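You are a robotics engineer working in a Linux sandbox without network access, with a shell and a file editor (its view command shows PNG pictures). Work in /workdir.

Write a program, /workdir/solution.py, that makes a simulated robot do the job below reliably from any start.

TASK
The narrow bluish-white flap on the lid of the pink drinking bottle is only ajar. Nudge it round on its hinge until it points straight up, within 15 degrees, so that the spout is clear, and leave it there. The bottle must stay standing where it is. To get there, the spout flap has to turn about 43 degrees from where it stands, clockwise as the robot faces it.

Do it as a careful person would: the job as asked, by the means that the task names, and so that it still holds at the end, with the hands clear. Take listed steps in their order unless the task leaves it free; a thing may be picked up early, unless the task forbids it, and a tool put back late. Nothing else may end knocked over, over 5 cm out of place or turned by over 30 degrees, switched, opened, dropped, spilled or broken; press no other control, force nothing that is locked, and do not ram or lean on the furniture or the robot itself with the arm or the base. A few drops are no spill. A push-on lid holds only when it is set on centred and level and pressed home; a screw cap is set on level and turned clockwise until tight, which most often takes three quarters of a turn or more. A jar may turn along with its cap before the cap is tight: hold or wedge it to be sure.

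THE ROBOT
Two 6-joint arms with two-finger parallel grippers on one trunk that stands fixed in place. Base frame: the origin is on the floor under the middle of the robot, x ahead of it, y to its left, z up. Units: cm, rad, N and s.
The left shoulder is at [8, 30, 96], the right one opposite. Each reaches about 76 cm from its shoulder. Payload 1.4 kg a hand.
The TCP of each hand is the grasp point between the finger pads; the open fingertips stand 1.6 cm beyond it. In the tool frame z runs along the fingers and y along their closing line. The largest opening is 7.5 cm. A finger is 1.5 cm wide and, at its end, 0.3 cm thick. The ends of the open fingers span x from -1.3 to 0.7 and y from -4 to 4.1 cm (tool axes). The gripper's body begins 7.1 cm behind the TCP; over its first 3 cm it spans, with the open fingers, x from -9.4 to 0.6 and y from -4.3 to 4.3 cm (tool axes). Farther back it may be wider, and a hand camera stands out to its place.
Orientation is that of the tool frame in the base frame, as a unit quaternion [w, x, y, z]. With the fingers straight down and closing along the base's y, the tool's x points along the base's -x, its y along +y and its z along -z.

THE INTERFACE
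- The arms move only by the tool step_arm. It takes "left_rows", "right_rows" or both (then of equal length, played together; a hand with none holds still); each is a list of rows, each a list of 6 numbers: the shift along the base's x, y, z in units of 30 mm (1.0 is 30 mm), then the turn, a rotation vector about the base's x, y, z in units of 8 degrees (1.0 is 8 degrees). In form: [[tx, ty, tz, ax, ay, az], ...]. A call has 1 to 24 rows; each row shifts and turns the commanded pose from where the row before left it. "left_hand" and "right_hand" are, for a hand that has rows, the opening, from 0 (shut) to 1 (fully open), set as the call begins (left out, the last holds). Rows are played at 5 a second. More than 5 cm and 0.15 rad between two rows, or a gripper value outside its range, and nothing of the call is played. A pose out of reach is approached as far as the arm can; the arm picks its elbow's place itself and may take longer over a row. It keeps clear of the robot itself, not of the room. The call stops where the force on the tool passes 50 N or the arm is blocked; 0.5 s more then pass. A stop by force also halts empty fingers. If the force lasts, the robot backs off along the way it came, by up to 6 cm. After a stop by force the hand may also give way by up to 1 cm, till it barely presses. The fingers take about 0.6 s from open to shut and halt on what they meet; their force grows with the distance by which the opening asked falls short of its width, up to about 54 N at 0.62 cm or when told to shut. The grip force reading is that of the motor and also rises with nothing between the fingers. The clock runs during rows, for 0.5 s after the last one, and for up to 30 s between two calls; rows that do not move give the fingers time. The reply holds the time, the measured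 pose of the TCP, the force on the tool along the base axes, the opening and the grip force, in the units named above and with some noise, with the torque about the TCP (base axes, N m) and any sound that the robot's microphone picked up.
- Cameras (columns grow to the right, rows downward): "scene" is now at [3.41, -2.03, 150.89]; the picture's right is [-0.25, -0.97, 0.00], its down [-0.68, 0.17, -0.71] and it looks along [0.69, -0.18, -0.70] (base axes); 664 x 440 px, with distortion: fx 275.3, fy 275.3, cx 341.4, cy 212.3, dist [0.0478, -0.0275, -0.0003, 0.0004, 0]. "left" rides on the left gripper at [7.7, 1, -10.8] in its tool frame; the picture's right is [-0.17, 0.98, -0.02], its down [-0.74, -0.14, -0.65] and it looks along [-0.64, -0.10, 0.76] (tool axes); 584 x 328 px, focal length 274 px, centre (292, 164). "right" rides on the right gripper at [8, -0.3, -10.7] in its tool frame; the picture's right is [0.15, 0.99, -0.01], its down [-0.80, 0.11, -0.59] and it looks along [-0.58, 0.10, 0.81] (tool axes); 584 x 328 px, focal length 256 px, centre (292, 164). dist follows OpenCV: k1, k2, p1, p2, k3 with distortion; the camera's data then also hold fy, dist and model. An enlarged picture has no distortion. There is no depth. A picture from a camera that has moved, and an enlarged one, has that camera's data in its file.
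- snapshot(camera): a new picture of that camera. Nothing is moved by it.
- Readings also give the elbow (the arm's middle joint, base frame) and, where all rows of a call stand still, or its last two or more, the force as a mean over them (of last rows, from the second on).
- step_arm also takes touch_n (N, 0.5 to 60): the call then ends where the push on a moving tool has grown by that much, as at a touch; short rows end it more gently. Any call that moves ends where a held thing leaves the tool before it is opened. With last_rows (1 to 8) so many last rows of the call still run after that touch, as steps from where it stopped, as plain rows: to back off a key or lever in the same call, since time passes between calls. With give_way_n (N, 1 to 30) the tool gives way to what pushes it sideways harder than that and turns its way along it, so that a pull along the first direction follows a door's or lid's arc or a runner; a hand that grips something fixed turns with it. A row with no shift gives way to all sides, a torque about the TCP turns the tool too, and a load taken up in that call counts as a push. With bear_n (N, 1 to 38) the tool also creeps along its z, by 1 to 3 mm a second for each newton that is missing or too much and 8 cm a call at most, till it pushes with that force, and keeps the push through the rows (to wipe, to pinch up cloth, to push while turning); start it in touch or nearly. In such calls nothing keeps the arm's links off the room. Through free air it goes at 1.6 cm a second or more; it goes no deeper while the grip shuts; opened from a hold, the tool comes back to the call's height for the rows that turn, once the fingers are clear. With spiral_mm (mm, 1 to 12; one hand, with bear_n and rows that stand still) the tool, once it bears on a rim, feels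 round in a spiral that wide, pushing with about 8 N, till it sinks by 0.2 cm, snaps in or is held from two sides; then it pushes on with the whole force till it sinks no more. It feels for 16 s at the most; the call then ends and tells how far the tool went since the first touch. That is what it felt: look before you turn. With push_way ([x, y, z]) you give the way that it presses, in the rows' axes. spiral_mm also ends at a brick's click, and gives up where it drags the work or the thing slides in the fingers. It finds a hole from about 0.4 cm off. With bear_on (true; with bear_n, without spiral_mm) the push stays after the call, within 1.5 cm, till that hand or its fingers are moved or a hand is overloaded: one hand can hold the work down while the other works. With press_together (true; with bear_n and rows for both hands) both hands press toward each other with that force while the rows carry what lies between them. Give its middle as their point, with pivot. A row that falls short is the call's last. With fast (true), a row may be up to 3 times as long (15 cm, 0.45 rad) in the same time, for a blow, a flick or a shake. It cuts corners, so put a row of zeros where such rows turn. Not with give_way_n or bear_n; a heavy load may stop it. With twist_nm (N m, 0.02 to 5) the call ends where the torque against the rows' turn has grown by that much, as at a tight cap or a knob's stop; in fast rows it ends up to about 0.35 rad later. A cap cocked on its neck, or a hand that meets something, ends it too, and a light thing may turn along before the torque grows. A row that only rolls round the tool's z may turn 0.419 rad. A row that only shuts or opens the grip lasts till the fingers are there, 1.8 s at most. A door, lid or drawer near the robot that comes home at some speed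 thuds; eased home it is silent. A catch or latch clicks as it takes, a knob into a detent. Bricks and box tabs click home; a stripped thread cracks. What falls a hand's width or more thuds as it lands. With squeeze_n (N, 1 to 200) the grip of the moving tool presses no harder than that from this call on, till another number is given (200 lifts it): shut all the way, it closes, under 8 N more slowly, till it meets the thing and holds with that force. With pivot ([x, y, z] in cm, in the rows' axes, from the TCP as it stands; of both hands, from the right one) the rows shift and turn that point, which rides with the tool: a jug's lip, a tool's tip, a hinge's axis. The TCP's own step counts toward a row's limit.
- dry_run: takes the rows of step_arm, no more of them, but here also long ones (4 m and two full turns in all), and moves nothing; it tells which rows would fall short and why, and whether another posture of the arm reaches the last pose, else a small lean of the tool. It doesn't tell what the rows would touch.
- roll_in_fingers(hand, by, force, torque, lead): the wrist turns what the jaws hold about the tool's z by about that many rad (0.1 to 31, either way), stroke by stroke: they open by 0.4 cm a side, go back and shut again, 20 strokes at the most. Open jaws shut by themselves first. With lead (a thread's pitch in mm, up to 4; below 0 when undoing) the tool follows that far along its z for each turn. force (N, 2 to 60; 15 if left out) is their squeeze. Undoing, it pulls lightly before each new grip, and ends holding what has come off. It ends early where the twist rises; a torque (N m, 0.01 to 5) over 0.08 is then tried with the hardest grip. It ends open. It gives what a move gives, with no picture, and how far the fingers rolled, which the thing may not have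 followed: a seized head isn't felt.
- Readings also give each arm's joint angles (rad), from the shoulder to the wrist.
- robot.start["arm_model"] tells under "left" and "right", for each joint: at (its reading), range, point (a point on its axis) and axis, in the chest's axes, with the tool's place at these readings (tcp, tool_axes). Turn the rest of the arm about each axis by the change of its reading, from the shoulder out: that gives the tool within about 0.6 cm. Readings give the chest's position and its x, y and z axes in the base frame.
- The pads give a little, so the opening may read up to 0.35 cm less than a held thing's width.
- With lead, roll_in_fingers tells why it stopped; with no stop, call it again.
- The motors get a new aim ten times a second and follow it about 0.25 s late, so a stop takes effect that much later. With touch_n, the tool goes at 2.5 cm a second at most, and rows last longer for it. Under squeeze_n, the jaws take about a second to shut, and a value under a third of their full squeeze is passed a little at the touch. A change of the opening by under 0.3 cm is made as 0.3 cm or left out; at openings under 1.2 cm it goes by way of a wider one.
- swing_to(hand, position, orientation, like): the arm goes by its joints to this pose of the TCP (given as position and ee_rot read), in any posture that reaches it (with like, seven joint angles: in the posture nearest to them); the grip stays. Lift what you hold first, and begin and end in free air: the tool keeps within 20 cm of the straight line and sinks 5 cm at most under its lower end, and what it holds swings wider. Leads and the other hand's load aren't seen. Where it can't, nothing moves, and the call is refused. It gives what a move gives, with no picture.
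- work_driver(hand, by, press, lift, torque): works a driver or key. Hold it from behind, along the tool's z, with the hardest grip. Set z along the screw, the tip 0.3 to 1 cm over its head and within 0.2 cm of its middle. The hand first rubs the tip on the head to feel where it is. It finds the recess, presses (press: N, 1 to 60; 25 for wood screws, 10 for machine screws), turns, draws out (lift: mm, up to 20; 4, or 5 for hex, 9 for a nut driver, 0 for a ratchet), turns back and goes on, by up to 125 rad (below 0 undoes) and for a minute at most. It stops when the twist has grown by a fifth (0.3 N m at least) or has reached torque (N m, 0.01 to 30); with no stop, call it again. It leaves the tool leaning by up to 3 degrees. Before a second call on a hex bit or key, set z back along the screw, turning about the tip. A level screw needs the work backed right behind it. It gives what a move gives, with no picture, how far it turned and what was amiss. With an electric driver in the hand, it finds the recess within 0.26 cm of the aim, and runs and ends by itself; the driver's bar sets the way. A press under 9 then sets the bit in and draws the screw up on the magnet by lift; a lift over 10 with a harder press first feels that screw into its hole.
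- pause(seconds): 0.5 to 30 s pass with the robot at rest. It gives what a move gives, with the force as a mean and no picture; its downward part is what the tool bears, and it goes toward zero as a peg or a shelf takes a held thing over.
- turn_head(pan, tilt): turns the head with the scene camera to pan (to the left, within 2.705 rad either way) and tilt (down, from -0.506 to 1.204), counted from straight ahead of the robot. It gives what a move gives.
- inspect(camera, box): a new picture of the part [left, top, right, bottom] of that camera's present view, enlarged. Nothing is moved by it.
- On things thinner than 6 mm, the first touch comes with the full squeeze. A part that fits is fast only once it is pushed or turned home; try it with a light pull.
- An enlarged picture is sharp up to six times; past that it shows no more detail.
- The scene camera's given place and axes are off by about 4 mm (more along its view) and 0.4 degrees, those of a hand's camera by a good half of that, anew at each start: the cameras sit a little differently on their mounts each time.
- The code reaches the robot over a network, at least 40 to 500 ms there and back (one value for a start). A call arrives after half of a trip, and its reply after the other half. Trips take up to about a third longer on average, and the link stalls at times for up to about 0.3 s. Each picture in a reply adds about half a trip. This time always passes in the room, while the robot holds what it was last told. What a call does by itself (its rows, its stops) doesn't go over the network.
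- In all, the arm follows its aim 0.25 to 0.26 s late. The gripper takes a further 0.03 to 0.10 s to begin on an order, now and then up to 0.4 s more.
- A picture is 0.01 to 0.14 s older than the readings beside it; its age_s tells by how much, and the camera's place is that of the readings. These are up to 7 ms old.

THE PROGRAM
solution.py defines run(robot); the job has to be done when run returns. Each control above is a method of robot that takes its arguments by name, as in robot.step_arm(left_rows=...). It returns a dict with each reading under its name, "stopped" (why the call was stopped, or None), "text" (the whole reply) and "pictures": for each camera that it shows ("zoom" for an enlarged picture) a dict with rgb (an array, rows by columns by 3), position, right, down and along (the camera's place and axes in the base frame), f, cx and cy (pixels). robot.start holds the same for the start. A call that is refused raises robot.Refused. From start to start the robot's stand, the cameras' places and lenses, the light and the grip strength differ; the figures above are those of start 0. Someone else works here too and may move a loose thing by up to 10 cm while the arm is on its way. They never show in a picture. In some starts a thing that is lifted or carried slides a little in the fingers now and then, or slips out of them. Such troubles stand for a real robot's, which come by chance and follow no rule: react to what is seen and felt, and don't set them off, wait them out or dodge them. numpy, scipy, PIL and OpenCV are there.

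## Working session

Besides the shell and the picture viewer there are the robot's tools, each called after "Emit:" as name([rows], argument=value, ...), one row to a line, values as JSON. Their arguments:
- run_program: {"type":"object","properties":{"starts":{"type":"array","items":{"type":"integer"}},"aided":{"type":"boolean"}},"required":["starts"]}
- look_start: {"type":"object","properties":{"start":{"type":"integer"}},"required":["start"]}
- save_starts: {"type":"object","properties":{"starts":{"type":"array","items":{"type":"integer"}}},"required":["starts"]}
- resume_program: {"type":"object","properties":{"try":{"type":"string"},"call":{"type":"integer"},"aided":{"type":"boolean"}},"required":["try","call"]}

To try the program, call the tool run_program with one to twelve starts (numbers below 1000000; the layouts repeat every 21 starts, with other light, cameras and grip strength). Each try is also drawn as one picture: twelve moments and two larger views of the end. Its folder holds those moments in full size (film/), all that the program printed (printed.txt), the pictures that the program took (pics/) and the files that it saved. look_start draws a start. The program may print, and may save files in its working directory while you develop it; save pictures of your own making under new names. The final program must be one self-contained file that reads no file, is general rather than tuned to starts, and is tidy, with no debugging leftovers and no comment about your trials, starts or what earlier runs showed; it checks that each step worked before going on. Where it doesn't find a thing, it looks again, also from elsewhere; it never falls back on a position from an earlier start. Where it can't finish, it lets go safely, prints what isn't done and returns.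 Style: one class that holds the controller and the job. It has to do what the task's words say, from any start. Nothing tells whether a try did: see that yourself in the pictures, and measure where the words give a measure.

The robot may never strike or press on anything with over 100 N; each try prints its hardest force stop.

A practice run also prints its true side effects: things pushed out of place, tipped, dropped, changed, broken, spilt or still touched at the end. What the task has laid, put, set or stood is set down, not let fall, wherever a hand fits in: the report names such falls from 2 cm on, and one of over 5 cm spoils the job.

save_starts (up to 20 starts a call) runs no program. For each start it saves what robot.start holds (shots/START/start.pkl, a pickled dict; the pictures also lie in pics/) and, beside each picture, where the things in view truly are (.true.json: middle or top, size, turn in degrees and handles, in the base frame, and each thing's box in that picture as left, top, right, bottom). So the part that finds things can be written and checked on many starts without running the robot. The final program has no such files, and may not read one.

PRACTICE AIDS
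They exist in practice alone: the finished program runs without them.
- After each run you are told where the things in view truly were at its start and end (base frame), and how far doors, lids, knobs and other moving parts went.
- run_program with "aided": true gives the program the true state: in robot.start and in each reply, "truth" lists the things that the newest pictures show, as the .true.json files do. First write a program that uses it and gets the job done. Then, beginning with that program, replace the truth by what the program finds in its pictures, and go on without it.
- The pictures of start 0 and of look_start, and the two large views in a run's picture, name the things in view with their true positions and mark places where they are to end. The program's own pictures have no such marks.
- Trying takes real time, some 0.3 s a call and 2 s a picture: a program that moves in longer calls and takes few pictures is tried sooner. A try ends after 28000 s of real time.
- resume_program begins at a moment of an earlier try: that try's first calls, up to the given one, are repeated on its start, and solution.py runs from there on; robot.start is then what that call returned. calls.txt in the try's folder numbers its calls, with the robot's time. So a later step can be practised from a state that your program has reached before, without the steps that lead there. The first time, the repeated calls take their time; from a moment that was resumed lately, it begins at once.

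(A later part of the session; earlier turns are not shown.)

Emit:
run_program(starts=[6,11,3], aided=true)

```text
start 6: the program ran to its end; ended at 50 s after 34 calls; force stops 0; side effects: none; picture: runs/010_start6/film.png
truly, at the start (base frame, cm): spout flap middle [76.6, -3.9, 102.6], turned to 40.0 degrees (shut 0.0, open 130.0); price label middle [50.2, 35.1, 79.2], turned 22.0 degrees; caution label middle [48.7, 38.8, 79.2], turned 22.0 degrees; price label middle [54.7, 36.9, 79.2], turned 22.0 degrees; label backing card middle [54.0, 38.7, 79.2], turned 22.0 degrees; misprinted price label middle [59.2, 38.7, 79.2], turned 22.0 degrees; brown pine cone middle [55.0, 53.8, 81.0], turned 177.0 degrees; twine ball middle [55.1, 62.0, 81.1], turned -3.0 degrees; birch log middle [59.2, 59.9, 81.1], turned -3.0 degrees; boxwood sprig middle [63.4, 56.9, 81.0], turned 87.0 degrees; birch log middle [61.7, 60.0, 81.1], turned -3.0 degrees; part-filled gift tray middle [63.8, 58.8, 81.3], turned -3.0 degrees; brown pine cone middle [60.5, 64.0, 81.0], turned 77.0 degrees; pink wrist strap middle [77.3, -9.0, 88.1], its own corners [[76.4, -8.7, 95.5], [78.0, -8.6, 95.5], [77.9, -8.0, 95.3], [76.4, -8.2, 95.3]], 18% lying open
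truly, at the end (base frame, cm): spout flap middle [76.4, -7.3, 103.7], turned to 93.9 degrees (shut 0.0, open 130.0); price label middle [50.2, 35.1, 79.2], turned 22.0 degrees; caution label middle [48.7, 38.8, 79.2], turned 22.0 degrees; price label middle [54.7, 36.9, 79.2], turned 22.0 degrees; label backing card middle [54.0, 38.7, 79.2], turned 22.0 degrees; caution label middle [53.2, 40.6, 79.2], turned 22.0 degrees; misprinted price label middle [59.2, 38.7, 79.2], turned 22.0 degrees; caution label middle [57.7, 42.4, 79.2], turned 22.0 degrees; brown pine cone middle [55.0, 53.8, 81.0], turned 177.0 degrees; twine ball middle [55.1, 62.0, 81.1], turned -3.0 degrees; pink bottle lid middle [76.6, -4.0, 90.5], turned -2.0 degrees; birch log middle [59.2, 59.9, 81.1], turned -3.0 degrees; boxwood sprig middle [63.4, 56.9, 81.0], turned 87.0 degrees; pink wrist strap middle [77.2, -9.0, 88.1], its own corners [[76.4, -8.8, 95.5], [77.9, -8.6, 95.5], [77.9, -8.1, 95.3], [76.3, -8.3, 95.3]], 17% lying open; pink drinking bottle middle [76.7, -4.0, 88.7], turned -2.0 degrees; birch log middle [61.7, 60.0, 81.1], turned -3.0 degrees
truly, parts that move: spout flap turns from 0 (shut) to 130 (open) degrees: 40 at the start, 40 to 93.9 on the way, 93.9 at the end
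Done: the flap stands at 93 degrees and the hands are clear.
right skew 26 pitch 3 ov 0.9 spare 1.9 cost 0.7 | size 0.949/0.973 moved 0.1 minfit 0.69 0.63 maxerr 1.05

start 11: the program ran to its end; ended at 42 s after 34 calls; force stops 0; side effects: none; picture: runs/010_start11/film.png
truly, at the start (base frame, cm): spout flap middle [56.7, -52.5, 101.5], turned to 43.5 degrees (shut 0.0, open 130.0); pink drinking bottle middle [56.8, -52.5, 87.6], turned -39.0 degrees; price label middle [62.6, -15.1, 78.2], turned 12.0 degrees; pink bottle lid middle [56.8, -52.5, 89.4], turned -39.0 degrees; pink wrist strap middle [54.3, -56.9, 87.0], its own corners [[53.8, -56.1, 94.3], [55.1, -56.9, 94.4], [55.4, -56.5, 94.1], [54.0, -55.7, 94.1]], 18% lying open; caution label middle [61.8, -11.2, 78.2], turned 12.0 degrees; price label middle [67.3, -14.1, 78.2], turned 12.0 degrees; label backing card middle [66.9, -12.1, 78.1], turned 12.0 degrees; caution label middle [66.5, -10.2, 78.2], turned 12.0 degrees; misprinted price label middle [72.0, -13.0, 78.2], turned 12.0 degrees; caution label middle [71.2, -9.2, 78.2], turned 12.0 degrees; brown pine cone middle [75.3, 5.8, 80.0], turned 127.0 degrees; yellow sticker sheet middle [70.5, -60.5, 78.2], its own corners [[51.8, -62.2, 78.1], [78.8, -77.4, 78.5], [89.2, -58.8, 78.5], [62.1, -43.7, 78.1]], 100% lying open
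truly, at the end (base frame, cm): spout flap middle [54.8, -54.8, 102.5], turned to 89.5 degrees (shut 0.0, open 130.0); pink bottle lid middle [56.8, -52.5, 89.4], turned -39.0 degrees; pink drinking bottle middle [56.8, -52.5, 87.6], turned -39.0 degrees; pink wrist strap middle [54.3, -56.9, 87.0], its own corners [[53.7, -56.1, 94.3], [55.1, -56.9, 94.3], [55.4, -56.5, 94.1], [54.0, -55.7, 94.1]], 18% lying open; round clear sticker middle [66.1, -62.0, 78.3], turned -39.0 degrees; round clear sticker middle [64.4, -65.0, 78.3], turned -39.0 degrees; price label middle [62.6, -15.1, 78.2], turned 12.0 degrees; yellow sticker sheet middle [70.5, -60.5, 78.2], its own corners [[51.8, -62.2, 78.1], [78.8, -77.4, 78.5], [89.2, -58.8, 78.5], [62.1, -43.7, 78.1]], 100% lying open; caution label middle [61.8, -11.2, 78.2], turned 12.0 degrees
truly, parts that move: spout flap turns from 0 (shut) to 130 (open) degrees: 43.5 at the start, 43.5 to 89.5 on the way, 89.5 at the end
Done: the flap stands at 89 degrees and the hands are clear.
right skew -1 pitch -12 ov 0.9 spare 14.9 cost -2.7 | size 0.957/0.967 moved 0.1 minfit 0.74 0.66 maxerr 0.30

start 3: the program ran to its end; ended at 162 s after 114 calls; force stops 0; side effects: none; picture: runs/010_start3/film.png
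truly, at the start (base frame, cm): spout flap middle [76.5, -7.6, 104.6], turned to 40.0 degrees (shut 0.0, open 130.0); brown pine cone middle [32.3, -44.6, 82.7], turned 50.0 degrees; white bauble middle [35.9, -47.5, 83.1], turned 50.0 degrees; round clear sticker middle [57.6, -24.7, 81.0], turned -131.0 degrees; twine ball middle [38.9, -49.6, 82.8], turned -130.0 degrees; small yellow backing sheet middle [58.5, -37.1, 80.8], its own corners [[63.9, -19.2, 80.8], [39.9, -40.0, 80.8], [53.0, -55.1, 80.8], [77.1, -34.3, 80.8]], 100% lying open; round clear sticker middle [60.6, -26.5, 81.0], turned -131.0 degrees; round clear sticker middle [62.6, -23.3, 81.0], turned -131.0 degrees; bare yellow backing sheet middle [64.2, -25.1, 80.9], its own corners [[57.9, -6.9, 80.7], [49.5, -37.6, 80.9], [70.5, -43.3, 80.9], [78.9, -12.6, 80.8]], 100% lying open; bare yellow backing sheet middle [65.2, -27.2, 80.9], its own corners [[61.6, -8.2, 80.8], [48.8, -37.3, 80.9], [68.7, -46.1, 80.9], [81.6, -17.0, 80.8]], 100% lying open; clear lid middle [31.0, -54.8, 83.3], turned -130.0 degrees; bare yellow backing sheet middle [65.5, -27.5, 80.8], its own corners [[63.8, -8.3, 80.8], [48.2, -36.0, 80.8], [67.2, -46.7, 80.9], [82.8, -18.9, 80.8]], 100% lying open; lidded gift tray middle [31.0, -54.8, 82.9], turned -130.0 degrees; bare yellow backing sheet middle [66.1, -28.2, 80.8], its own corners [[67.2, -9.0, 80.8], [47.8, -34.2, 80.8], [65.0, -47.5, 80.8], [84.4, -22.3, 80.8]], 100% lying open; brown pine cone middle [50.9, -56.7, 82.7], turned 53.0 degrees; yellow sticker sheet middle [67.8, -21.4, 80.9], its own corners [[66.7, -2.2, 80.8], [50.3, -29.5, 81.2], [68.9, -40.7, 81.1], [85.3, -13.4, 80.8]], 100% lying open
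truly, at the end (base frame, cm): spout flap middle [76.5, -7.6, 104.6], turned to 40.0 degrees (shut 0.0, open 130.0); small yellow backing sheet middle [58.5, -37.1, 80.8], its own corners [[63.9, -19.2, 80.8], [39.9, -40.0, 80.8], [53.0, -55.1, 80.8], [77.1, -34.3, 80.8]], 100% lying open; bare yellow backing sheet middle [64.2, -25.1, 80.9], its own corners [[57.9, -6.9, 80.7], [49.5, -37.6, 80.9], [70.5, -43.3, 80.9], [78.9, -12.6, 80.8]], 100% lying open; round clear sticker middle [64.5, -20.1, 81.0], turned -131.0 degrees; bare yellow backing sheet middle [65.2, -27.2, 80.9], its own corners [[61.6, -8.2, 80.8], [48.8, -37.3, 80.9], [68.7, -46.1, 80.9], [81.6, -17.0, 80.8]], 100% lying open; bare yellow backing sheet middle [65.5, -27.5, 80.8], its own corners [[63.8, -8.3, 80.8], [48.2, -36.0, 80.8], [67.2, -46.7, 80.9], [82.8, -18.9, 80.8]], 100% lying open; bare yellow backing sheet middle [66.1, -28.2, 80.8], its own corners [[67.2, -9.0, 80.8], [47.8, -34.2, 80.8], [65.0, -47.5, 80.8], [84.4, -22.3, 80.8]], 100% lying open; yellow sticker sheet middle [67.8, -21.4, 80.9], its own corners [[66.7, -2.2, 80.8], [50.3, -29.5, 81.2], [68.9, -40.7, 81.1], [85.3, -13.4, 80.8]], 100% lying open; clear lid middle [31.0, -54.8, 83.3], turned -130.0 degrees; lidded gift tray middle [31.0, -54.8, 82.9], turned -130.0 degrees; pink wrist strap middle [72.0, -4.9, 89.9], its own corners [[72.8, -4.4, 97.4], [71.9, -5.8, 97.4], [72.4, -6.1, 97.2], [73.2, -4.7, 97.2]], 18% lying open; pink bottle lid middle [76.4, -7.6, 92.4], turned -131.0 degrees; pink drinking bottle middle [76.4, -7.6, 90.6], turned -131.0 degrees; white bauble middle [54.7, -59.4, 83.1], turned 53.0 degrees
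truly, parts that move: spout flap turns from 0 (shut) to 130 (open) degrees: 40 at the start, 40 to 40 on the way, 40 at the end
Drawing back to look again: the hand camera does not show the bottle where it was.
Drawing back to look again: the hand camera does not show the bottle where it was.
Drawing back to look again: the hand camera does not show the bottle where it was.
Drawing back to look again: the hand camera does not show the bottle where it was.
Drawing back to look again: the hand camera does not show the bottle where it was.
Drawing back to look again: the hand camera does not show the bottle where it was.
Not done: the flap has not been seen upright; it stands at 44 degrees.
right skew 28 pitch 13 ov 0.9 spare 1.4 cost 5.1 | size 0.990/0.995 moved 0.0 minfit 0.65 0.00 maxerr 0.33
```

```bash
cd /workdir && cat main.py
```

```text
"""Nudges the spout flap of the pink drinking bottle until it points straight up.

The outline of lid and flap is fitted to the edges in the pictures. The head camera tells the
bottle's bearing, which way the flap faces and how far it is open. The working hand's camera
adds the distance and tells where the fingers truly are, which the arm's readings do not.
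The shut fingers then go in beside the flap's free end and follow its arc.
"""
import itertools

import cv2
import numpy as np
from scipy.spatial.transform import Rotation

UP = np.array([0.0, 0.0, 1.0])
DEG = np.pi / 180
HANDS = ("left", "right")

# The bottle's shape at size 1, in cm. Its frame lies in the middle of the lid's top, with x from
# the hinge to the spout. Lid profiles are (radius, height), flap profiles (along, above).
RING = np.array([(4.45, 0.0), (4.68, -0.6), (4.68, -1.55), (4.55, -1.7)])
SKIRT = np.array([(4.25, -1.7), (4.2, -3.9), (4.05, -4.3)])
RIM_INSIDE = 3.85
HINGE = np.array([-2.72, 0.0, -0.15])
FLAP_UNDER = np.array([(-0.05, -0.15), (1.9, -0.15), (2.5, 0.38), (6.9, 0.38), (7.65, 0.08)])
FLAP_OVER = np.array([(-0.05, 0.15), (1.75, 0.15), (2.35, 0.88), (7.3, 0.88), (7.75, 0.58)])
FLAP_HALF_WIDTH = 1.0
USUAL_SIZE, SIZE_SPREAD = 0.93, 0.1
LID_EDGE, FLAP_EDGE, INNER_EDGE = range(3)

# A finger in the tool frame: at each z, its thickness and its least x; its greatest x is constant.
FINGER = np.array([(-6.3, 2.7, -9.0), (-5.3, 2.6, -6.3), (-1.3, 0.75, -2.9), (1.6, 0.22, -0.45)])
FINGER_SOLE = 0.6
JOINTS = [0, 1, 3, 4, 5, 6]
JOINT_LAG = np.array([0.004, 0.014, 0.012, 0.011, 0.004, 0.003])  # rad by which friction holds each back

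UPRIGHT = 90 * DEG
WELL_UPRIGHT = 7 * DEG      # within this, no further nudge is made
STILL_UPRIGHT = 12 * DEG    # within this, the job counts as done
ATTEMPTS = 6
BELOW_TIP = 1.2             # cm from the flap's free end down to the TCP
FINGER_LEAN = 25 * DEG      # the fingers' side faces upward by this, so it lifts as it pushes
VIEW_PITCH = -0.45          # at this pitch the hand camera looks level between the fingers
FOLDED_RADIUS = 31.0        # cm from the shoulder to the TCP of an arm at rest


class FlapOpener:
    """Sight, arm control and the job. A step that does not work raises RuntimeError."""

    def __init__(self, robot):
        self.robot = robot
        self.state = robot.start
        self.head = robot.start["pictures"]["scene"]
        self.arms = {hand: self.describe_arm(hand) for hand in HANDS}
        self.fingers = self.finger_skin()
        self.bottle = None      # centre, axes, size and flap angle
        self.sightings = []     # what the hand cameras told about the bottle's size
        self.hand = None        # the hand that is away from its rest
        self.way_back = []      # shifts that take this hand clear of the bottle, last one first

    # ---------------------------------------------------------------- geometry

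    @staticmethod
    def unit(v):
        return v / np.maximum(np.linalg.norm(v, axis=-1, keepdims=True), 1e-9)

    @staticmethod
    def turn(rotvec):
        return Rotation.from_rotvec(rotvec).as_matrix()

    @staticmethod
    def rotvec(matrix):
        return Rotation.from_matrix(matrix).as_rotvec()

    @staticmethod
    def direction(yaw, pitch=0.0):
        return np.array([np.cos(yaw) * np.cos(pitch), np.sin(yaw) * np.cos(pitch), np.sin(pitch)])

    @staticmethod
    def bearing(v):
        return np.arctan2(v[1], v[0])

    def tool_axes(self, yaw, pitch, roll=0.0):
        """Axes of a tool that points that way, with its camera underneath at no roll."""
        z, y = self.direction(yaw, pitch), self.direction(yaw + np.pi / 2)
        return np.column_stack([np.cross(y, z), y, z]) @ self.turn(UP * roll)

    # ---------------------------------------------------------------- pictures

    @staticmethod
    def project(camera, points):
        rays = points - camera["position"]
        depth = np.maximum(rays @ camera["along"], 0.5)
        x, y = rays @ camera["right"] / depth, rays @ camera["down"] / depth
        if camera.get("dist") is not None:
            k1, k2 = camera["dist"][:2]
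            r2 = np.minimum(x * x + y * y, 2.5)
            x, y = np.array([x, y]) * (1 + r2 * (k1 + r2 * k2))
        return np.stack([camera["cx"] - 0.5 + camera["f"] * x,
                         camera["cy"] - 0.5 + camera.get("fy", camera["f"]) * y], -1)

    @staticmethod
    def sample(image, pixels):
        grid = pixels.reshape(-1, pixels.shape[-2], 2).astype(np.float32)
        return cv2.remap(image, grid, None, cv2.INTER_LINEAR).reshape(pixels.shape[:-1] + image.shape[2:])

    @staticmethod
    def doubled(normals):
        """Directions with their angle doubled, so that opposite ones are the same."""
        x, y = normals[..., 0], normals[..., 1]
        return np.stack([x * x - y * y, 2 * x * y], -1)

    def enlarge(self, name, camera, target, radius):
        """An enlarged picture that shows about that radius round the target."""
        height, width = camera["rgb"].shape[:2]
        depth = max((target - camera["position"]) @ camera["along"], 1.0)
        half = np.array([width, height]) * np.clip(radius * camera["f"] / depth / height, 1 / 12, 1 / 2)
        middle = np.clip(self.project(camera, target), half, [width, height] - half)
        box = [int(round(v)) for v in (*(middle - half), *(middle + half))]
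        return self.robot.inspect(camera=name, box=box)["pictures"]["zoom"]

    def hand_picture(self, target, radius):
        """An enlarged picture from the working hand, with its own fingers masked out."""
        position, axes = self.reading(self.hand)
        mount = self.arms[self.hand]["camera"]
        camera = dict(mount, position=position + axes @ mount["position"],
                      **{key: axes @ mount[key] for key in ("right", "down", "along")})
        picture = self.enlarge(self.hand, camera, target, radius)
        lens = dict(mount, **{key: picture[key] for key in ("f", "cx", "cy")})
        gap = self.state[self.hand + "_gripper_width"] / 2
        free = np.ones(picture["rgb"].shape[:2], np.float32)
        for side, i in itertools.product((-1, 1), range(len(FINGER) - 1)):
            corners = np.array([(x, side * y, z + 0.2) for z, thick, top in FINGER[i:i + 2]
                                for x in (top, FINGER_SOLE + 0.2) for y in (gap - 0.3, gap + thick + 0.3)])
            cv2.fillConvexPoly(free, cv2.convexHull(self.project(lens, corners).astype(np.int32)), 0)
        return dict(picture, free=free)

    def level_view(self, picture, target, per_cm, half):
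        """The picture redrawn upright round the target at a given scale, with its edges."""
        ray = target - picture["position"]
        along = self.unit(ray)
        right = self.unit(np.cross(along, UP))
        down = np.cross(along, right)
        nx, ny = (np.asarray(half) * per_cm).astype(int)
        view = dict(position=picture["position"], right=right, down=down, along=along, per_cm=per_cm,
                    f=per_cm * np.linalg.norm(ray), cx=nx + 0.5, cy=ny + 0.5)
        rows, columns = np.mgrid[-ny:ny + 1, -nx:nx + 1][..., None] / per_cm
        pixels = self.project(picture, target + columns * right + rows * down)
        rgb = cv2.GaussianBlur(picture["rgb"].astype(np.float32), (0, 0), max(0.4, 0.5 * picture["f"] / view["f"]))
        rgb = cv2.GaussianBlur(self.sample(rgb, pixels), (0, 0), 0.6)
        free = picture.get("free", np.ones(picture["rgb"].shape[:2], np.float32))
        seen = cv2.erode((self.sample(free, pixels) > 0.99).astype(np.float32), np.ones((7, 7), np.uint8))
        r, g, b = np.moveaxis(np.log(rgb + 40), -1, 0)
        tones = np.dstack([(r + g + b) / 3, 2.5 * (r - g), 1.5 * (b - (r + g) / 2)])
        dx, dy = (cv2.Sobel(tones, -1, *order, scale=1 / 8) * seen[..., None] for order in ((1, 0), (0, 1)))
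        power = (dx * dx + dy * dy).sum(-1)
        grain = max(0.008 ** 2, 3 * np.quantile(power[seen > 0], 0.4)) if seen.any() else 1.0
        edges = self.doubled(np.stack([dx, dy], -1)).sum(2) / (power + grain)[..., None]
        return dict(view, seen=seen, redness=r - g, dx=dx, dy=dy, grain=grain, edges=edges.astype(np.float32))

    def close_view(self, picture, pose):
        size = pose["size"]
        return self.level_view(picture, pose["centre"] + UP * size, 14 / size, (9.5 * size, 9.5 * size))

    # ---------------------------------------------------------------- the bottle's shape

    @staticmethod
    def place(pose, points):
        return pose["centre"] + pose["size"] * points @ pose["axes"].T

    @staticmethod
    def circles(profile, count=48):
        round_ = np.arange(count) * 2 * np.pi / count
        return np.array([np.c_[r * np.cos(round_), r * np.sin(round_), np.full(count, z)] for r, z in profile])

    @staticmethod
    def flap_points(profile, across, angle):
        c, s = np.cos(angle), np.sin(angle)
        return HINGE + [0, across, 0] + profile @ np.array([[c, 0, s], [-s, 0, c]])

    def silhouette(self, view, pose, solids, spacing):
        """Points round the convex solids' outlines, their outward normals, and what they cover."""
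        mask = np.zeros(view["seen"].shape, np.float32)
        points, normals = [], []
        for solid in solids:
            pixels = self.project(view, self.place(pose, solid))
            hull = cv2.convexHull(pixels.astype(np.float32), returnPoints=False)[:, 0]
            cv2.fillConvexPoly(mask, np.round(pixels[hull] * 16).astype(np.int32), 1, shift=4)
            hull = np.r_[hull, hull[0]]
            sides = np.diff(pixels[hull], axis=0)
            length = np.r_[0, np.cumsum(np.linalg.norm(sides, axis=1))]
            marks = np.arange(0.1, length[-1], spacing * view["per_cm"])
            points.append(np.column_stack([np.interp(marks, length, column) for column in solid[hull].T]))
            normals.append(self.unit(sides[np.searchsorted(length, marks) - 1])[:, ::-1] * [1, -1])
        return np.concatenate(points), np.concatenate(normals), mask

    def outline(self, view, pose, with_rim=False):
        """The edges that a bottle in this pose shows: points in its frame, normals in the view, kinds."""
        def covered(mask, points, normals, beyond):
            return self.sample(mask, self.project(view, self.place(pose, points)) + normals * beyond) > 0.5

        eye = self.unit((view["position"] - pose["centre"]) @ pose["axes"])
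        ring, ring_normals, ring_mask = self.silhouette(view, pose, [self.circles(RING).reshape(-1, 3)], 0.25)
        skirt, skirt_normals, skirt_mask = self.silhouette(view, pose, [self.circles(SKIRT).reshape(-1, 3)], 0.25)
        shown = ~covered(ring_mask, skirt, skirt_normals, 1.0) & (skirt[:, 2] < SKIRT[0, 1] - 0.05)
        skirt, skirt_normals = skirt[shown], skirt_normals[shown]
        parts = [(ring, ring_normals, np.where(covered(skirt_mask, ring, ring_normals, 1.5), INNER_EDGE, LID_EDGE)),
                 (skirt, skirt_normals, np.where(skirt[:, 2] < SKIRT[-1, 1] + 0.1, INNER_EDGE, LID_EDGE))]
        if with_rim and eye[2] > 0.2:
            for rim, least in zip(self.circles([(RIM_INSIDE, 0), RING[0]], 96), (-np.inf, 0)):
                pixels = self.project(view, self.place(pose, rim))
                normals = self.unit(np.roll(pixels, 1, 0) - np.roll(pixels, -1, 0))[:, ::-1] * [1, -1]
                shown = rim @ eye > least
                parts.append((rim[shown], normals[shown], np.full(shown.sum(), INNER_EDGE)))
        points, normals, kinds = map(np.concatenate, zip(*parts))
        if pose["angle"] is None:
            return points, normals, kinds
        corners = np.array([self.flap_points(profile, side * FLAP_HALF_WIDTH, pose["angle"])
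                            for profile in (FLAP_UNDER, FLAP_OVER) for side in (-1, 1)])
        pieces = [corners[:, i:i + 2].reshape(-1, 3) for i in range(len(FLAP_OVER) - 1)]
        flap, flap_normals, flap_mask = self.silhouette(view, pose, pieces, 0.175)
        shown = ~covered(flap_mask, flap, flap_normals, 1.5) & (flap[:, 2] > 0.15)
        if eye[2] < 0:
            shown &= ~covered(cv2.dilate(ring_mask, None), flap, flap_normals, 0)
        free = ~covered(cv2.dilate(flap_mask, None), points, normals, 0)
        return (np.r_[points[free], flap[shown]], np.r_[normals[free], flap_normals[shown]],
                np.r_[kinds[free], np.full(shown.sum(), FLAP_EDGE)])

    # ---------------------------------------------------------------- fitting the shape

    def spot_lids(self, picture, guess, slack, scales):
        """The places within slack (cm across, cm up) of the guess where the outline matches best."""
        size, radius = guess["size"], 36
        view = self.level_view(picture, guess["centre"], 4 / size, np.add(slack, radius / 4 * size))
        edges = cv2.GaussianBlur(view["edges"], (0, 0), 0.6)
        middle = self.project(view, guess["centre"])
        matches = []
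        for scale in scales:
            pose = dict(guess, size=size * scale)
            points, normals, kinds = self.outline(view, pose, with_rim=True)
            pixels = self.project(view, self.place(pose, points)) - middle + radius
            x, y = np.round(pixels).astype(int).clip(0, 2 * radius).T
            weights = np.where(kinds == INNER_EDGE, 0.5, 1.0)[:, None]
            stencil = np.zeros((2 * radius + 1, 2 * radius + 1, 2), np.float32)
            np.add.at(stencil, (y, x), self.doubled(normals) * weights / weights.sum())
            matches.append(cv2.matchTemplate(edges, stencil, cv2.TM_CCORR))
        best, which = np.max(matches, 0), np.argmax(matches, 0)
        found = []
        for _ in range(3):
            _, match, _, (x, y) = cv2.minMaxLoc(best)
            across, down = (np.array([x, y]) + radius - middle) / view["per_cm"]
            ray = guess["centre"] + across * view["right"] + down * view["down"] - view["position"]
            found.append(dict(guess, centre=view["position"] + ray / scales[which[y, x]], match=match))
            cv2.circle(best, (x, y), 4, -1.0, -1)
        return found

    def distinct(self, picture, poses, count, apart):
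        """The best matching poses that lie that far apart (cm) across the camera's view."""
        kept = []
        for pose in sorted(poses, key=lambda pose: -pose["match"]):
            ray = self.unit(pose["centre"] - picture["position"])
            if all(np.linalg.norm(np.cross(other["centre"] - pose["centre"], ray)) > apart for other in kept):
                kept.append(pose)
        return kept[:count]

    def spot_flaps(self, view, lid, yaws, angles):
        """The likeliest ways for the flap to stand on this lid: two long edges, bluer between them."""
        marks = np.array([0.8, 1.4, 2.8, 3.4, 4.0, 4.6, 5.2, 5.8, 6.4, 6.9])
        lines = [(np.c_[marks, np.interp(marks, *profile.T)], side * FLAP_HALF_WIDTH)
                 for profile in (FLAP_UNDER, FLAP_OVER) for side in (-1, 1)]
        points = np.array([[self.flap_points(*line, angle) for line in lines] for angle in angles])
< truncated lines 272-446 >
..."the bottle is no longer where it was")
        self.sightings.append(sighting)
        self.bottle = dict(self.resized(bottle, eye, size), angle=pose["angle"])
        arm.update(shift=shift, twist=twist)

    @staticmethod
    def best_size(sightings):
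        """The bottle's size for which the hand's errors come out small, and alike at nearby places."""
        hand, position, lever, shift, per_size = (np.array([sighting[key] for sighting in sightings])
                                                  for key in ("hand", "position", "lever", "shift", "per_size"))
        apart = np.linalg.norm(position[:, None] - position, axis=-1)
        alike = 1.5 ** 2 * np.exp(-0.5 * (apart / 40) ** 2) * (hand[:, None] == hand)
        weighted = np.linalg.solve(alike + np.diag((0.5 + 0.02 * lever) ** 2), per_size)
        return ((USUAL_SIZE / SIZE_SPREAD ** 2 - (weighted * shift).sum())
                / (1 / SIZE_SPREAD ** 2 + (weighted * per_size).sum()))

    # ---------------------------------------------------------------- the arms

    def reading(self, hand):
        w, x, y, z = self.state[hand + "_ee_rot"]
        return np.array(self.state[hand + "_position"]), Rotation.from_quat([x, y, z, w]).as_matrix()

    def true_pose(self):
        arm, (position, axes) = self.arms[self.hand], self.reading(self.hand)
        return position + arm["shift"], arm["twist"] @ axes

    def describe_arm(self, hand):
        """The arm's build and its camera's mount. shift and twist lead from its read pose to the true one."""
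        model = {key: np.array(value) for key, value in self.robot.start["arm_model"][hand].items()}
        _, shoulder, _, elbow, forearm_end, wrist, roll = model["point"]
        position, axes = self.reading(hand)
        picture = self.robot.start["pictures"][hand]
        camera = dict(picture, position=(picture["position"] - position) @ axes,
                      **{key: picture[key] @ axes for key in ("right", "down", "along")})
        to_wrist, to_roll = (np.array([wrist, roll]) - model["tcp"]) @ model["tool_axes"].T
        return dict(model=model, camera=camera, shoulder=shoulder + self.state["chest position"],
                    span=np.linalg.norm(elbow - shoulder) + np.linalg.norm(forearm_end - elbow),
                    wrist=np.array([to_roll[0], 0, to_wrist[2]]),
                    wrist_link=np.linalg.norm(np.cross(wrist - forearm_end, model["axis"][5])),
                    lag=np.zeros(len(JOINTS)), shift=np.zeros(3), twist=np.eye(3))

    def spare_reach(self, hand, position, axes):
        """How many cm the arm is short of full stretch at this read pose."""
        arm = self.arms[hand]
        post = np.r_[arm["model"]["point"][0][:2], arm["shoulder"][2]]
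        wrist = position + axes @ arm["wrist"] - post
        outward = self.direction(self.bearing(wrist))
        link = self.unit(outward * (outward @ axes[:, 2]) + UP * axes[2, 2]) * arm["wrist_link"]
        return arm["span"] - np.linalg.norm(wrist - link - outward * np.linalg.norm(arm["shoulder"] - post))

    def jacobian(self, hand, angles):
        """The TCP's shift and turn for a turn of each joint."""
        model = self.arms[hand]["model"]
        rotation, offset, hinges = np.eye(3), np.zeros(3), []
        for joint, angle in zip(JOINTS, angles):
            axis, point = rotation @ model["axis"][joint], rotation @ model["point"][joint] + offset
            hinges.append((axis, point))
            bend = self.turn(axis * (angle - model["at"][joint]))
            rotation, offset = bend @ rotation, bend @ (offset - point) + point
        tcp = rotation @ model["tcp"] + offset
        return np.array([np.r_[np.cross(axis, tcp - point), axis] for axis, point in hinges]).T

    def rows_for(self, hand, motion, count):
        """Rows for an even motion, with a lead for each joint that turns back against its friction."""
        arm = self.arms[hand]
        angles = np.array(self.state[hand + "_joint angles"])[JOINTS]
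        per_row = np.repeat([3.0, 8 * DEG], 3)
        plain, rows = motion / count / per_row, []
        for _ in range(count):
            slopes = self.jacobian(hand, angles) / per_row[:, None]
            change = np.linalg.solve(slopes.T @ slopes + 0.01 * np.eye(6), slopes.T @ plain)
            lag = np.clip(arm["lag"] + np.clip(3 * change, -JOINT_LAG, JOINT_LAG), -JOINT_LAG, JOINT_LAG)
            rows.append((plain + slopes @ (lag - arm["lag"])).tolist())
            angles, arm["lag"] = angles + change, lag
        return rows + [[0.0] * 6]

    def move(self, goals, pace=2.5, opening=None):
        """Takes hands straight to read poses {hand: (position, axes)}, at pace cm a row."""
        motions = {}
        for hand, (position, axes) in goals.items():
            position_now, axes_now = self.reading(hand)
            motions[hand] = np.r_[position - position_now, self.rotvec(axes @ axes_now.T)]
        count = 1 + int(max(max(np.linalg.norm(m[:3]) / pace, np.linalg.norm(m[3:]) / 0.1) for m in motions.values()))
        rows = {hand: self.rows_for(hand, motion, count) for hand, motion in motions.items()}
        for first in range(0, count, 24):
            orders = {hand + "_rows": rows[hand][first:first + 24] for hand in goals}
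            if opening is not None:
                orders.update({hand + "_hand": opening for hand in goals})
            self.state = self.robot.step_arm(**orders)
            if self.state["stopped"]:
                raise RuntimeError(f"the arm was stopped ({self.state['stopped']})")

    def reach(self, position, axes, pace, opening=None):
        """Takes the working hand's TCP truly to that position, with these read axes."""
        self.move({self.hand: (position - self.arms[self.hand]["shift"], axes)}, pace, opening)

    def rest_pose(self, hand, yaw):
        """Folded back near the shoulder, where the arm hides nothing within its reach from the head."""
        position = self.arms[hand]["shoulder"] + FOLDED_RADIUS * self.direction(yaw) + 5 * UP
        return position, self.tool_axes(yaw, VIEW_PITCH)

    def fold_arms(self):
        self.move({hand: (self.reading(hand)[0] + 7 * UP, self.reading(hand)[1]) for hand in HANDS})
        self.move({hand: self.rest_pose(hand, 0.0) for hand in HANDS})

    def withdraw(self):
        """Takes the working hand off the flap, out the way it came in, and back to its rest."""
        if self.hand is None:
            return
        while self.way_back:
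            shift, (position, axes) = self.way_back.pop(), self.reading(self.hand)
            self.move({self.hand: (position + shift, axes)}, pace=np.linalg.norm(shift) / 5)
        yaw = self.bearing(self.reading(self.hand)[0] - self.arms[self.hand]["shoulder"])
        self.move({self.hand: self.rest_pose(self.hand, yaw)}, opening=1.0)
        self.hand = None

    # ---------------------------------------------------------------- planning the nudge

    @staticmethod
    def finger_skin():
        """Points on the outer sides of the shut fingers, in the tool frame."""
        z = np.arange(FINGER[-1, 0], -4.0, -0.15)
        thick, top = np.interp(z, FINGER[:, 0], FINGER[:, 1]), np.interp(z, FINGER[:, 0], FINGER[:, 2])
        return np.concatenate([np.c_[FINGER_SOLE + (top - FINGER_SOLE) * share, side * thick, z]
                               for share in np.linspace(0, 1, 15) for side in (-1, 1)])

    def flap_face(self, angle, side):
        """The face that is pushed, in cm in the bottle's frame: side 1 opens the flap, -1 brings it back."""
        return self.bottle["size"] * self.flap_points(FLAP_UNDER if side > 0 else FLAP_OVER, 0.0, angle)

    def gap_to_flap(self, position, axes, angle, side):
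        """How far fingers in this true pose can go level toward the flap till they touch; None if they miss."""
        face = self.flap_face(angle, side)
        skin = (position + self.fingers @ axes.T - self.bottle["centre"]) @ self.bottle["axes"]
        skin = skin[(abs(skin[:, 1]) < FLAP_HALF_WIDTH * self.bottle["size"]) & (skin[:, 2] < face[-1, 2])]
        return np.min(side * (skin[:, 0] - np.interp(skin[:, 2], face[:, 2], face[:, 0]))) if len(skin) else None

    def touch_point(self, stance, angle, gap=0.0):
        """The TCP's true place at which the fingers are that far from the flap at this angle."""
        axes, side = self.arms[stance["hand"]]["twist"] @ stance["axes"], stance["side"]
        tip = self.bottle["centre"] + self.bottle["axes"] @ self.flap_face(angle, side)[-1]
        position = tip - BELOW_TIP * UP - axes[:, 2] * (FINGER[-1, 0] - stance["overlap"])
        return position + side * self.bottle["axes"][:, 0] * (gap - self.gap_to_flap(position, axes, angle, side))

    def choose_stance(self, hands):
        """The hand and its pose for the nudge: fingers as nearly along the hinge as the reach allows."""
        side = 1 if self.bottle["angle"] < UPRIGHT else -1
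        away = side * self.bottle["axes"][:, 0]
        stances = []
        for hand, swing, pitch, overlap in itertools.product(hands, range(-48, 49, 6), range(-12, 19, 5),
                                                             (0.9, 0.4, -0.1)):
            arm = self.arms[hand]
            yaw = self.bearing(self.bottle["centre"] - arm["shoulder"]) + swing * DEG
            inward = self.direction(yaw)
            skew = np.arcsin(np.clip(inward @ away, -1, 1)) / DEG + 10
            stance = dict(hand=hand, side=side, inward=inward, overlap=overlap,
                          gap=1.2 / max(0.5, np.cos(max(skew, 0) * DEG)),
                          axes=self.tool_axes(yaw, pitch * DEG, FINGER_LEAN * np.sign(np.cross(away, inward)[2])))
            ends = self.touch_point(stance, self.bottle["angle"], stance["gap"]), self.touch_point(stance, UPRIGHT)
            stance["spare"] = min(self.spare_reach(hand, end - arm["shift"], stance["axes"]) for end in ends)
            stance["cost"] = ((skew / (25 if skew > 0 else 40)) ** 2 + (swing / 40) ** 2 + ((pitch + 12) / 12) ** 2
                              + ((0.9 - overlap) / 0.25) ** 2 + (min(0, stance["spare"] - 2.0) / 0.5) ** 2
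                              + (min(0, stance["spare"] - 0.4) / 0.1) ** 2 - 3 * (hand == self.hand))
            stances.append(stance)
        return min(stances, key=lambda stance: stance["cost"])

    # ---------------------------------------------------------------- the job

    def size_up(self, hand):
        """Looks at the bottle from well away with this hand, which tells its size and its distance."""
        self.hand = hand
        centre, arm = self.bottle["centre"], self.arms[hand]
        yaw = self.bearing(centre - arm["shoulder"])
        room = (centre - arm["shoulder"]) @ self.direction(yaw) - FOLDED_RADIUS
        self.reach(centre - np.clip(room, 20, 27) * self.direction(yaw) + 2 * UP,
                   self.tool_axes(yaw, VIEW_PITCH), 2.5, opening=1.0)
        self.survey()
        if self.hand is None or np.linalg.norm(self.bottle["centre"] - centre) > 4:
            raise RuntimeError("the bottle is no longer where it was")
        self.look_from_hand(7.0, self.bottle["size"] + SIZE_SPREAD * np.linspace(-1.2, 1.2, 7))

    def go_beside_flap(self):
        """Brings the shut fingers, look by look, beside the flap's free end. Returns their stance."""
        stance = self.choose_stance([self.hand])
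        beside = self.touch_point(stance, self.bottle["angle"], stance["gap"])
        before = np.r_[(beside - 12 * stance["inward"])[:2], self.bottle["centre"][2]]
        dip = np.cross(UP, stance["inward"]) * (np.arcsin(stance["axes"][2, 2]) + 15 * DEG)
        self.reach(before - 5 * stance["inward"], self.turn(dip) @ stance["axes"], 2.0, opening=0.0)
        self.look_from_hand(4.0)
        self.reach(before, self.turn(dip) @ stance["axes"], 1.2)
        self.look_from_hand(2.5)
        stance = self.choose_stance([self.hand])
        if stance["spare"] < -0.3:
            raise RuntimeError("the flap is out of reach")
        self.way_back = [-9 * stance["inward"] + 0.5 * UP]
        for short, play in ((7.5, 3.0), (5.0, 1.2), (2.5, 1.0), (0.0, 1.0)):
            self.reach(self.touch_point(stance, self.bottle["angle"], stance["gap"]) - short * stance["inward"],
                       stance["axes"], 0.7)
            self.look_from_hand(1.5)
            miss = self.true_pose()[0] - self.touch_point(stance, self.bottle["angle"], stance["gap"])
            if np.linalg.norm(np.cross(miss, stance["inward"])) > play:
                raise RuntimeError("the fingers are off their way to the flap")
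        return stance

    def sweep(self, stance):
        """Pushes the flap round in short strokes, and sees after each that it has followed."""
        side = stance["side"]
        self.way_back.append(side * self.bottle["axes"][:, 0] * (stance["gap"] + 0.6))
        self.reach(self.touch_point(stance, self.bottle["angle"], 0.3), stance["axes"], 0.3)
        gap = 0.0
        for _ in range(8):
            left = side * (UPRIGHT - self.bottle["angle"])
            if left < 2.5 * DEG:
                return
            aim = self.bottle["angle"] + side * left / np.ceil(left / (13 * DEG))
            self.reach(self.touch_point(stance, aim, gap), stance["axes"], 0.3)
            self.bottle["angle"] = aim
            self.look_from_hand(1.5)
            gap = self.gap_to_flap(*self.true_pose(), self.bottle["angle"], side)
            if gap is None or abs(gap) > 1.5:
                raise RuntimeError("the flap does not follow the fingers")

    def nudge(self):
        self.size_up(self.choose_stance(HANDS)["hand"])
        hand = self.choose_stance(HANDS)["hand"]
        if hand != self.hand:
            self.withdraw()
            self.size_up(hand)
        self.sweep(self.go_beside_flap())

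    def raise_flap(self):
        self.fold_arms()
        self.survey()
        for _ in range(ATTEMPTS):
            if abs(self.bottle["angle"] - UPRIGHT) < WELL_UPRIGHT:
                return
            try:
                self.nudge()
            except (RuntimeError, self.robot.Refused) as trouble:
                print(f"Drawing back to look again: {trouble}.")
            self.withdraw()
            self.survey()
        if abs(self.bottle["angle"] - UPRIGHT) > STILL_UPRIGHT:
            raise RuntimeError(f"it stands at {self.bottle['angle'] / DEG:.0f} degrees")

    def run(self):
        try:
            self.raise_flap()
            print(f"Done: the flap stands at {self.bottle['angle'] / DEG:.0f} degrees and the hands are clear.")
        except (RuntimeError, self.robot.Refused) as trouble:
            print(f"Not done: the flap has not been seen upright; {trouble}.")
            try:
                self.withdraw()
            except (RuntimeError, self.robot.Refused) as hindrance:
                print(f"The hand is not back at its rest: {hindrance}.")


def run(robot):
    FlapOpener(robot).run()
```

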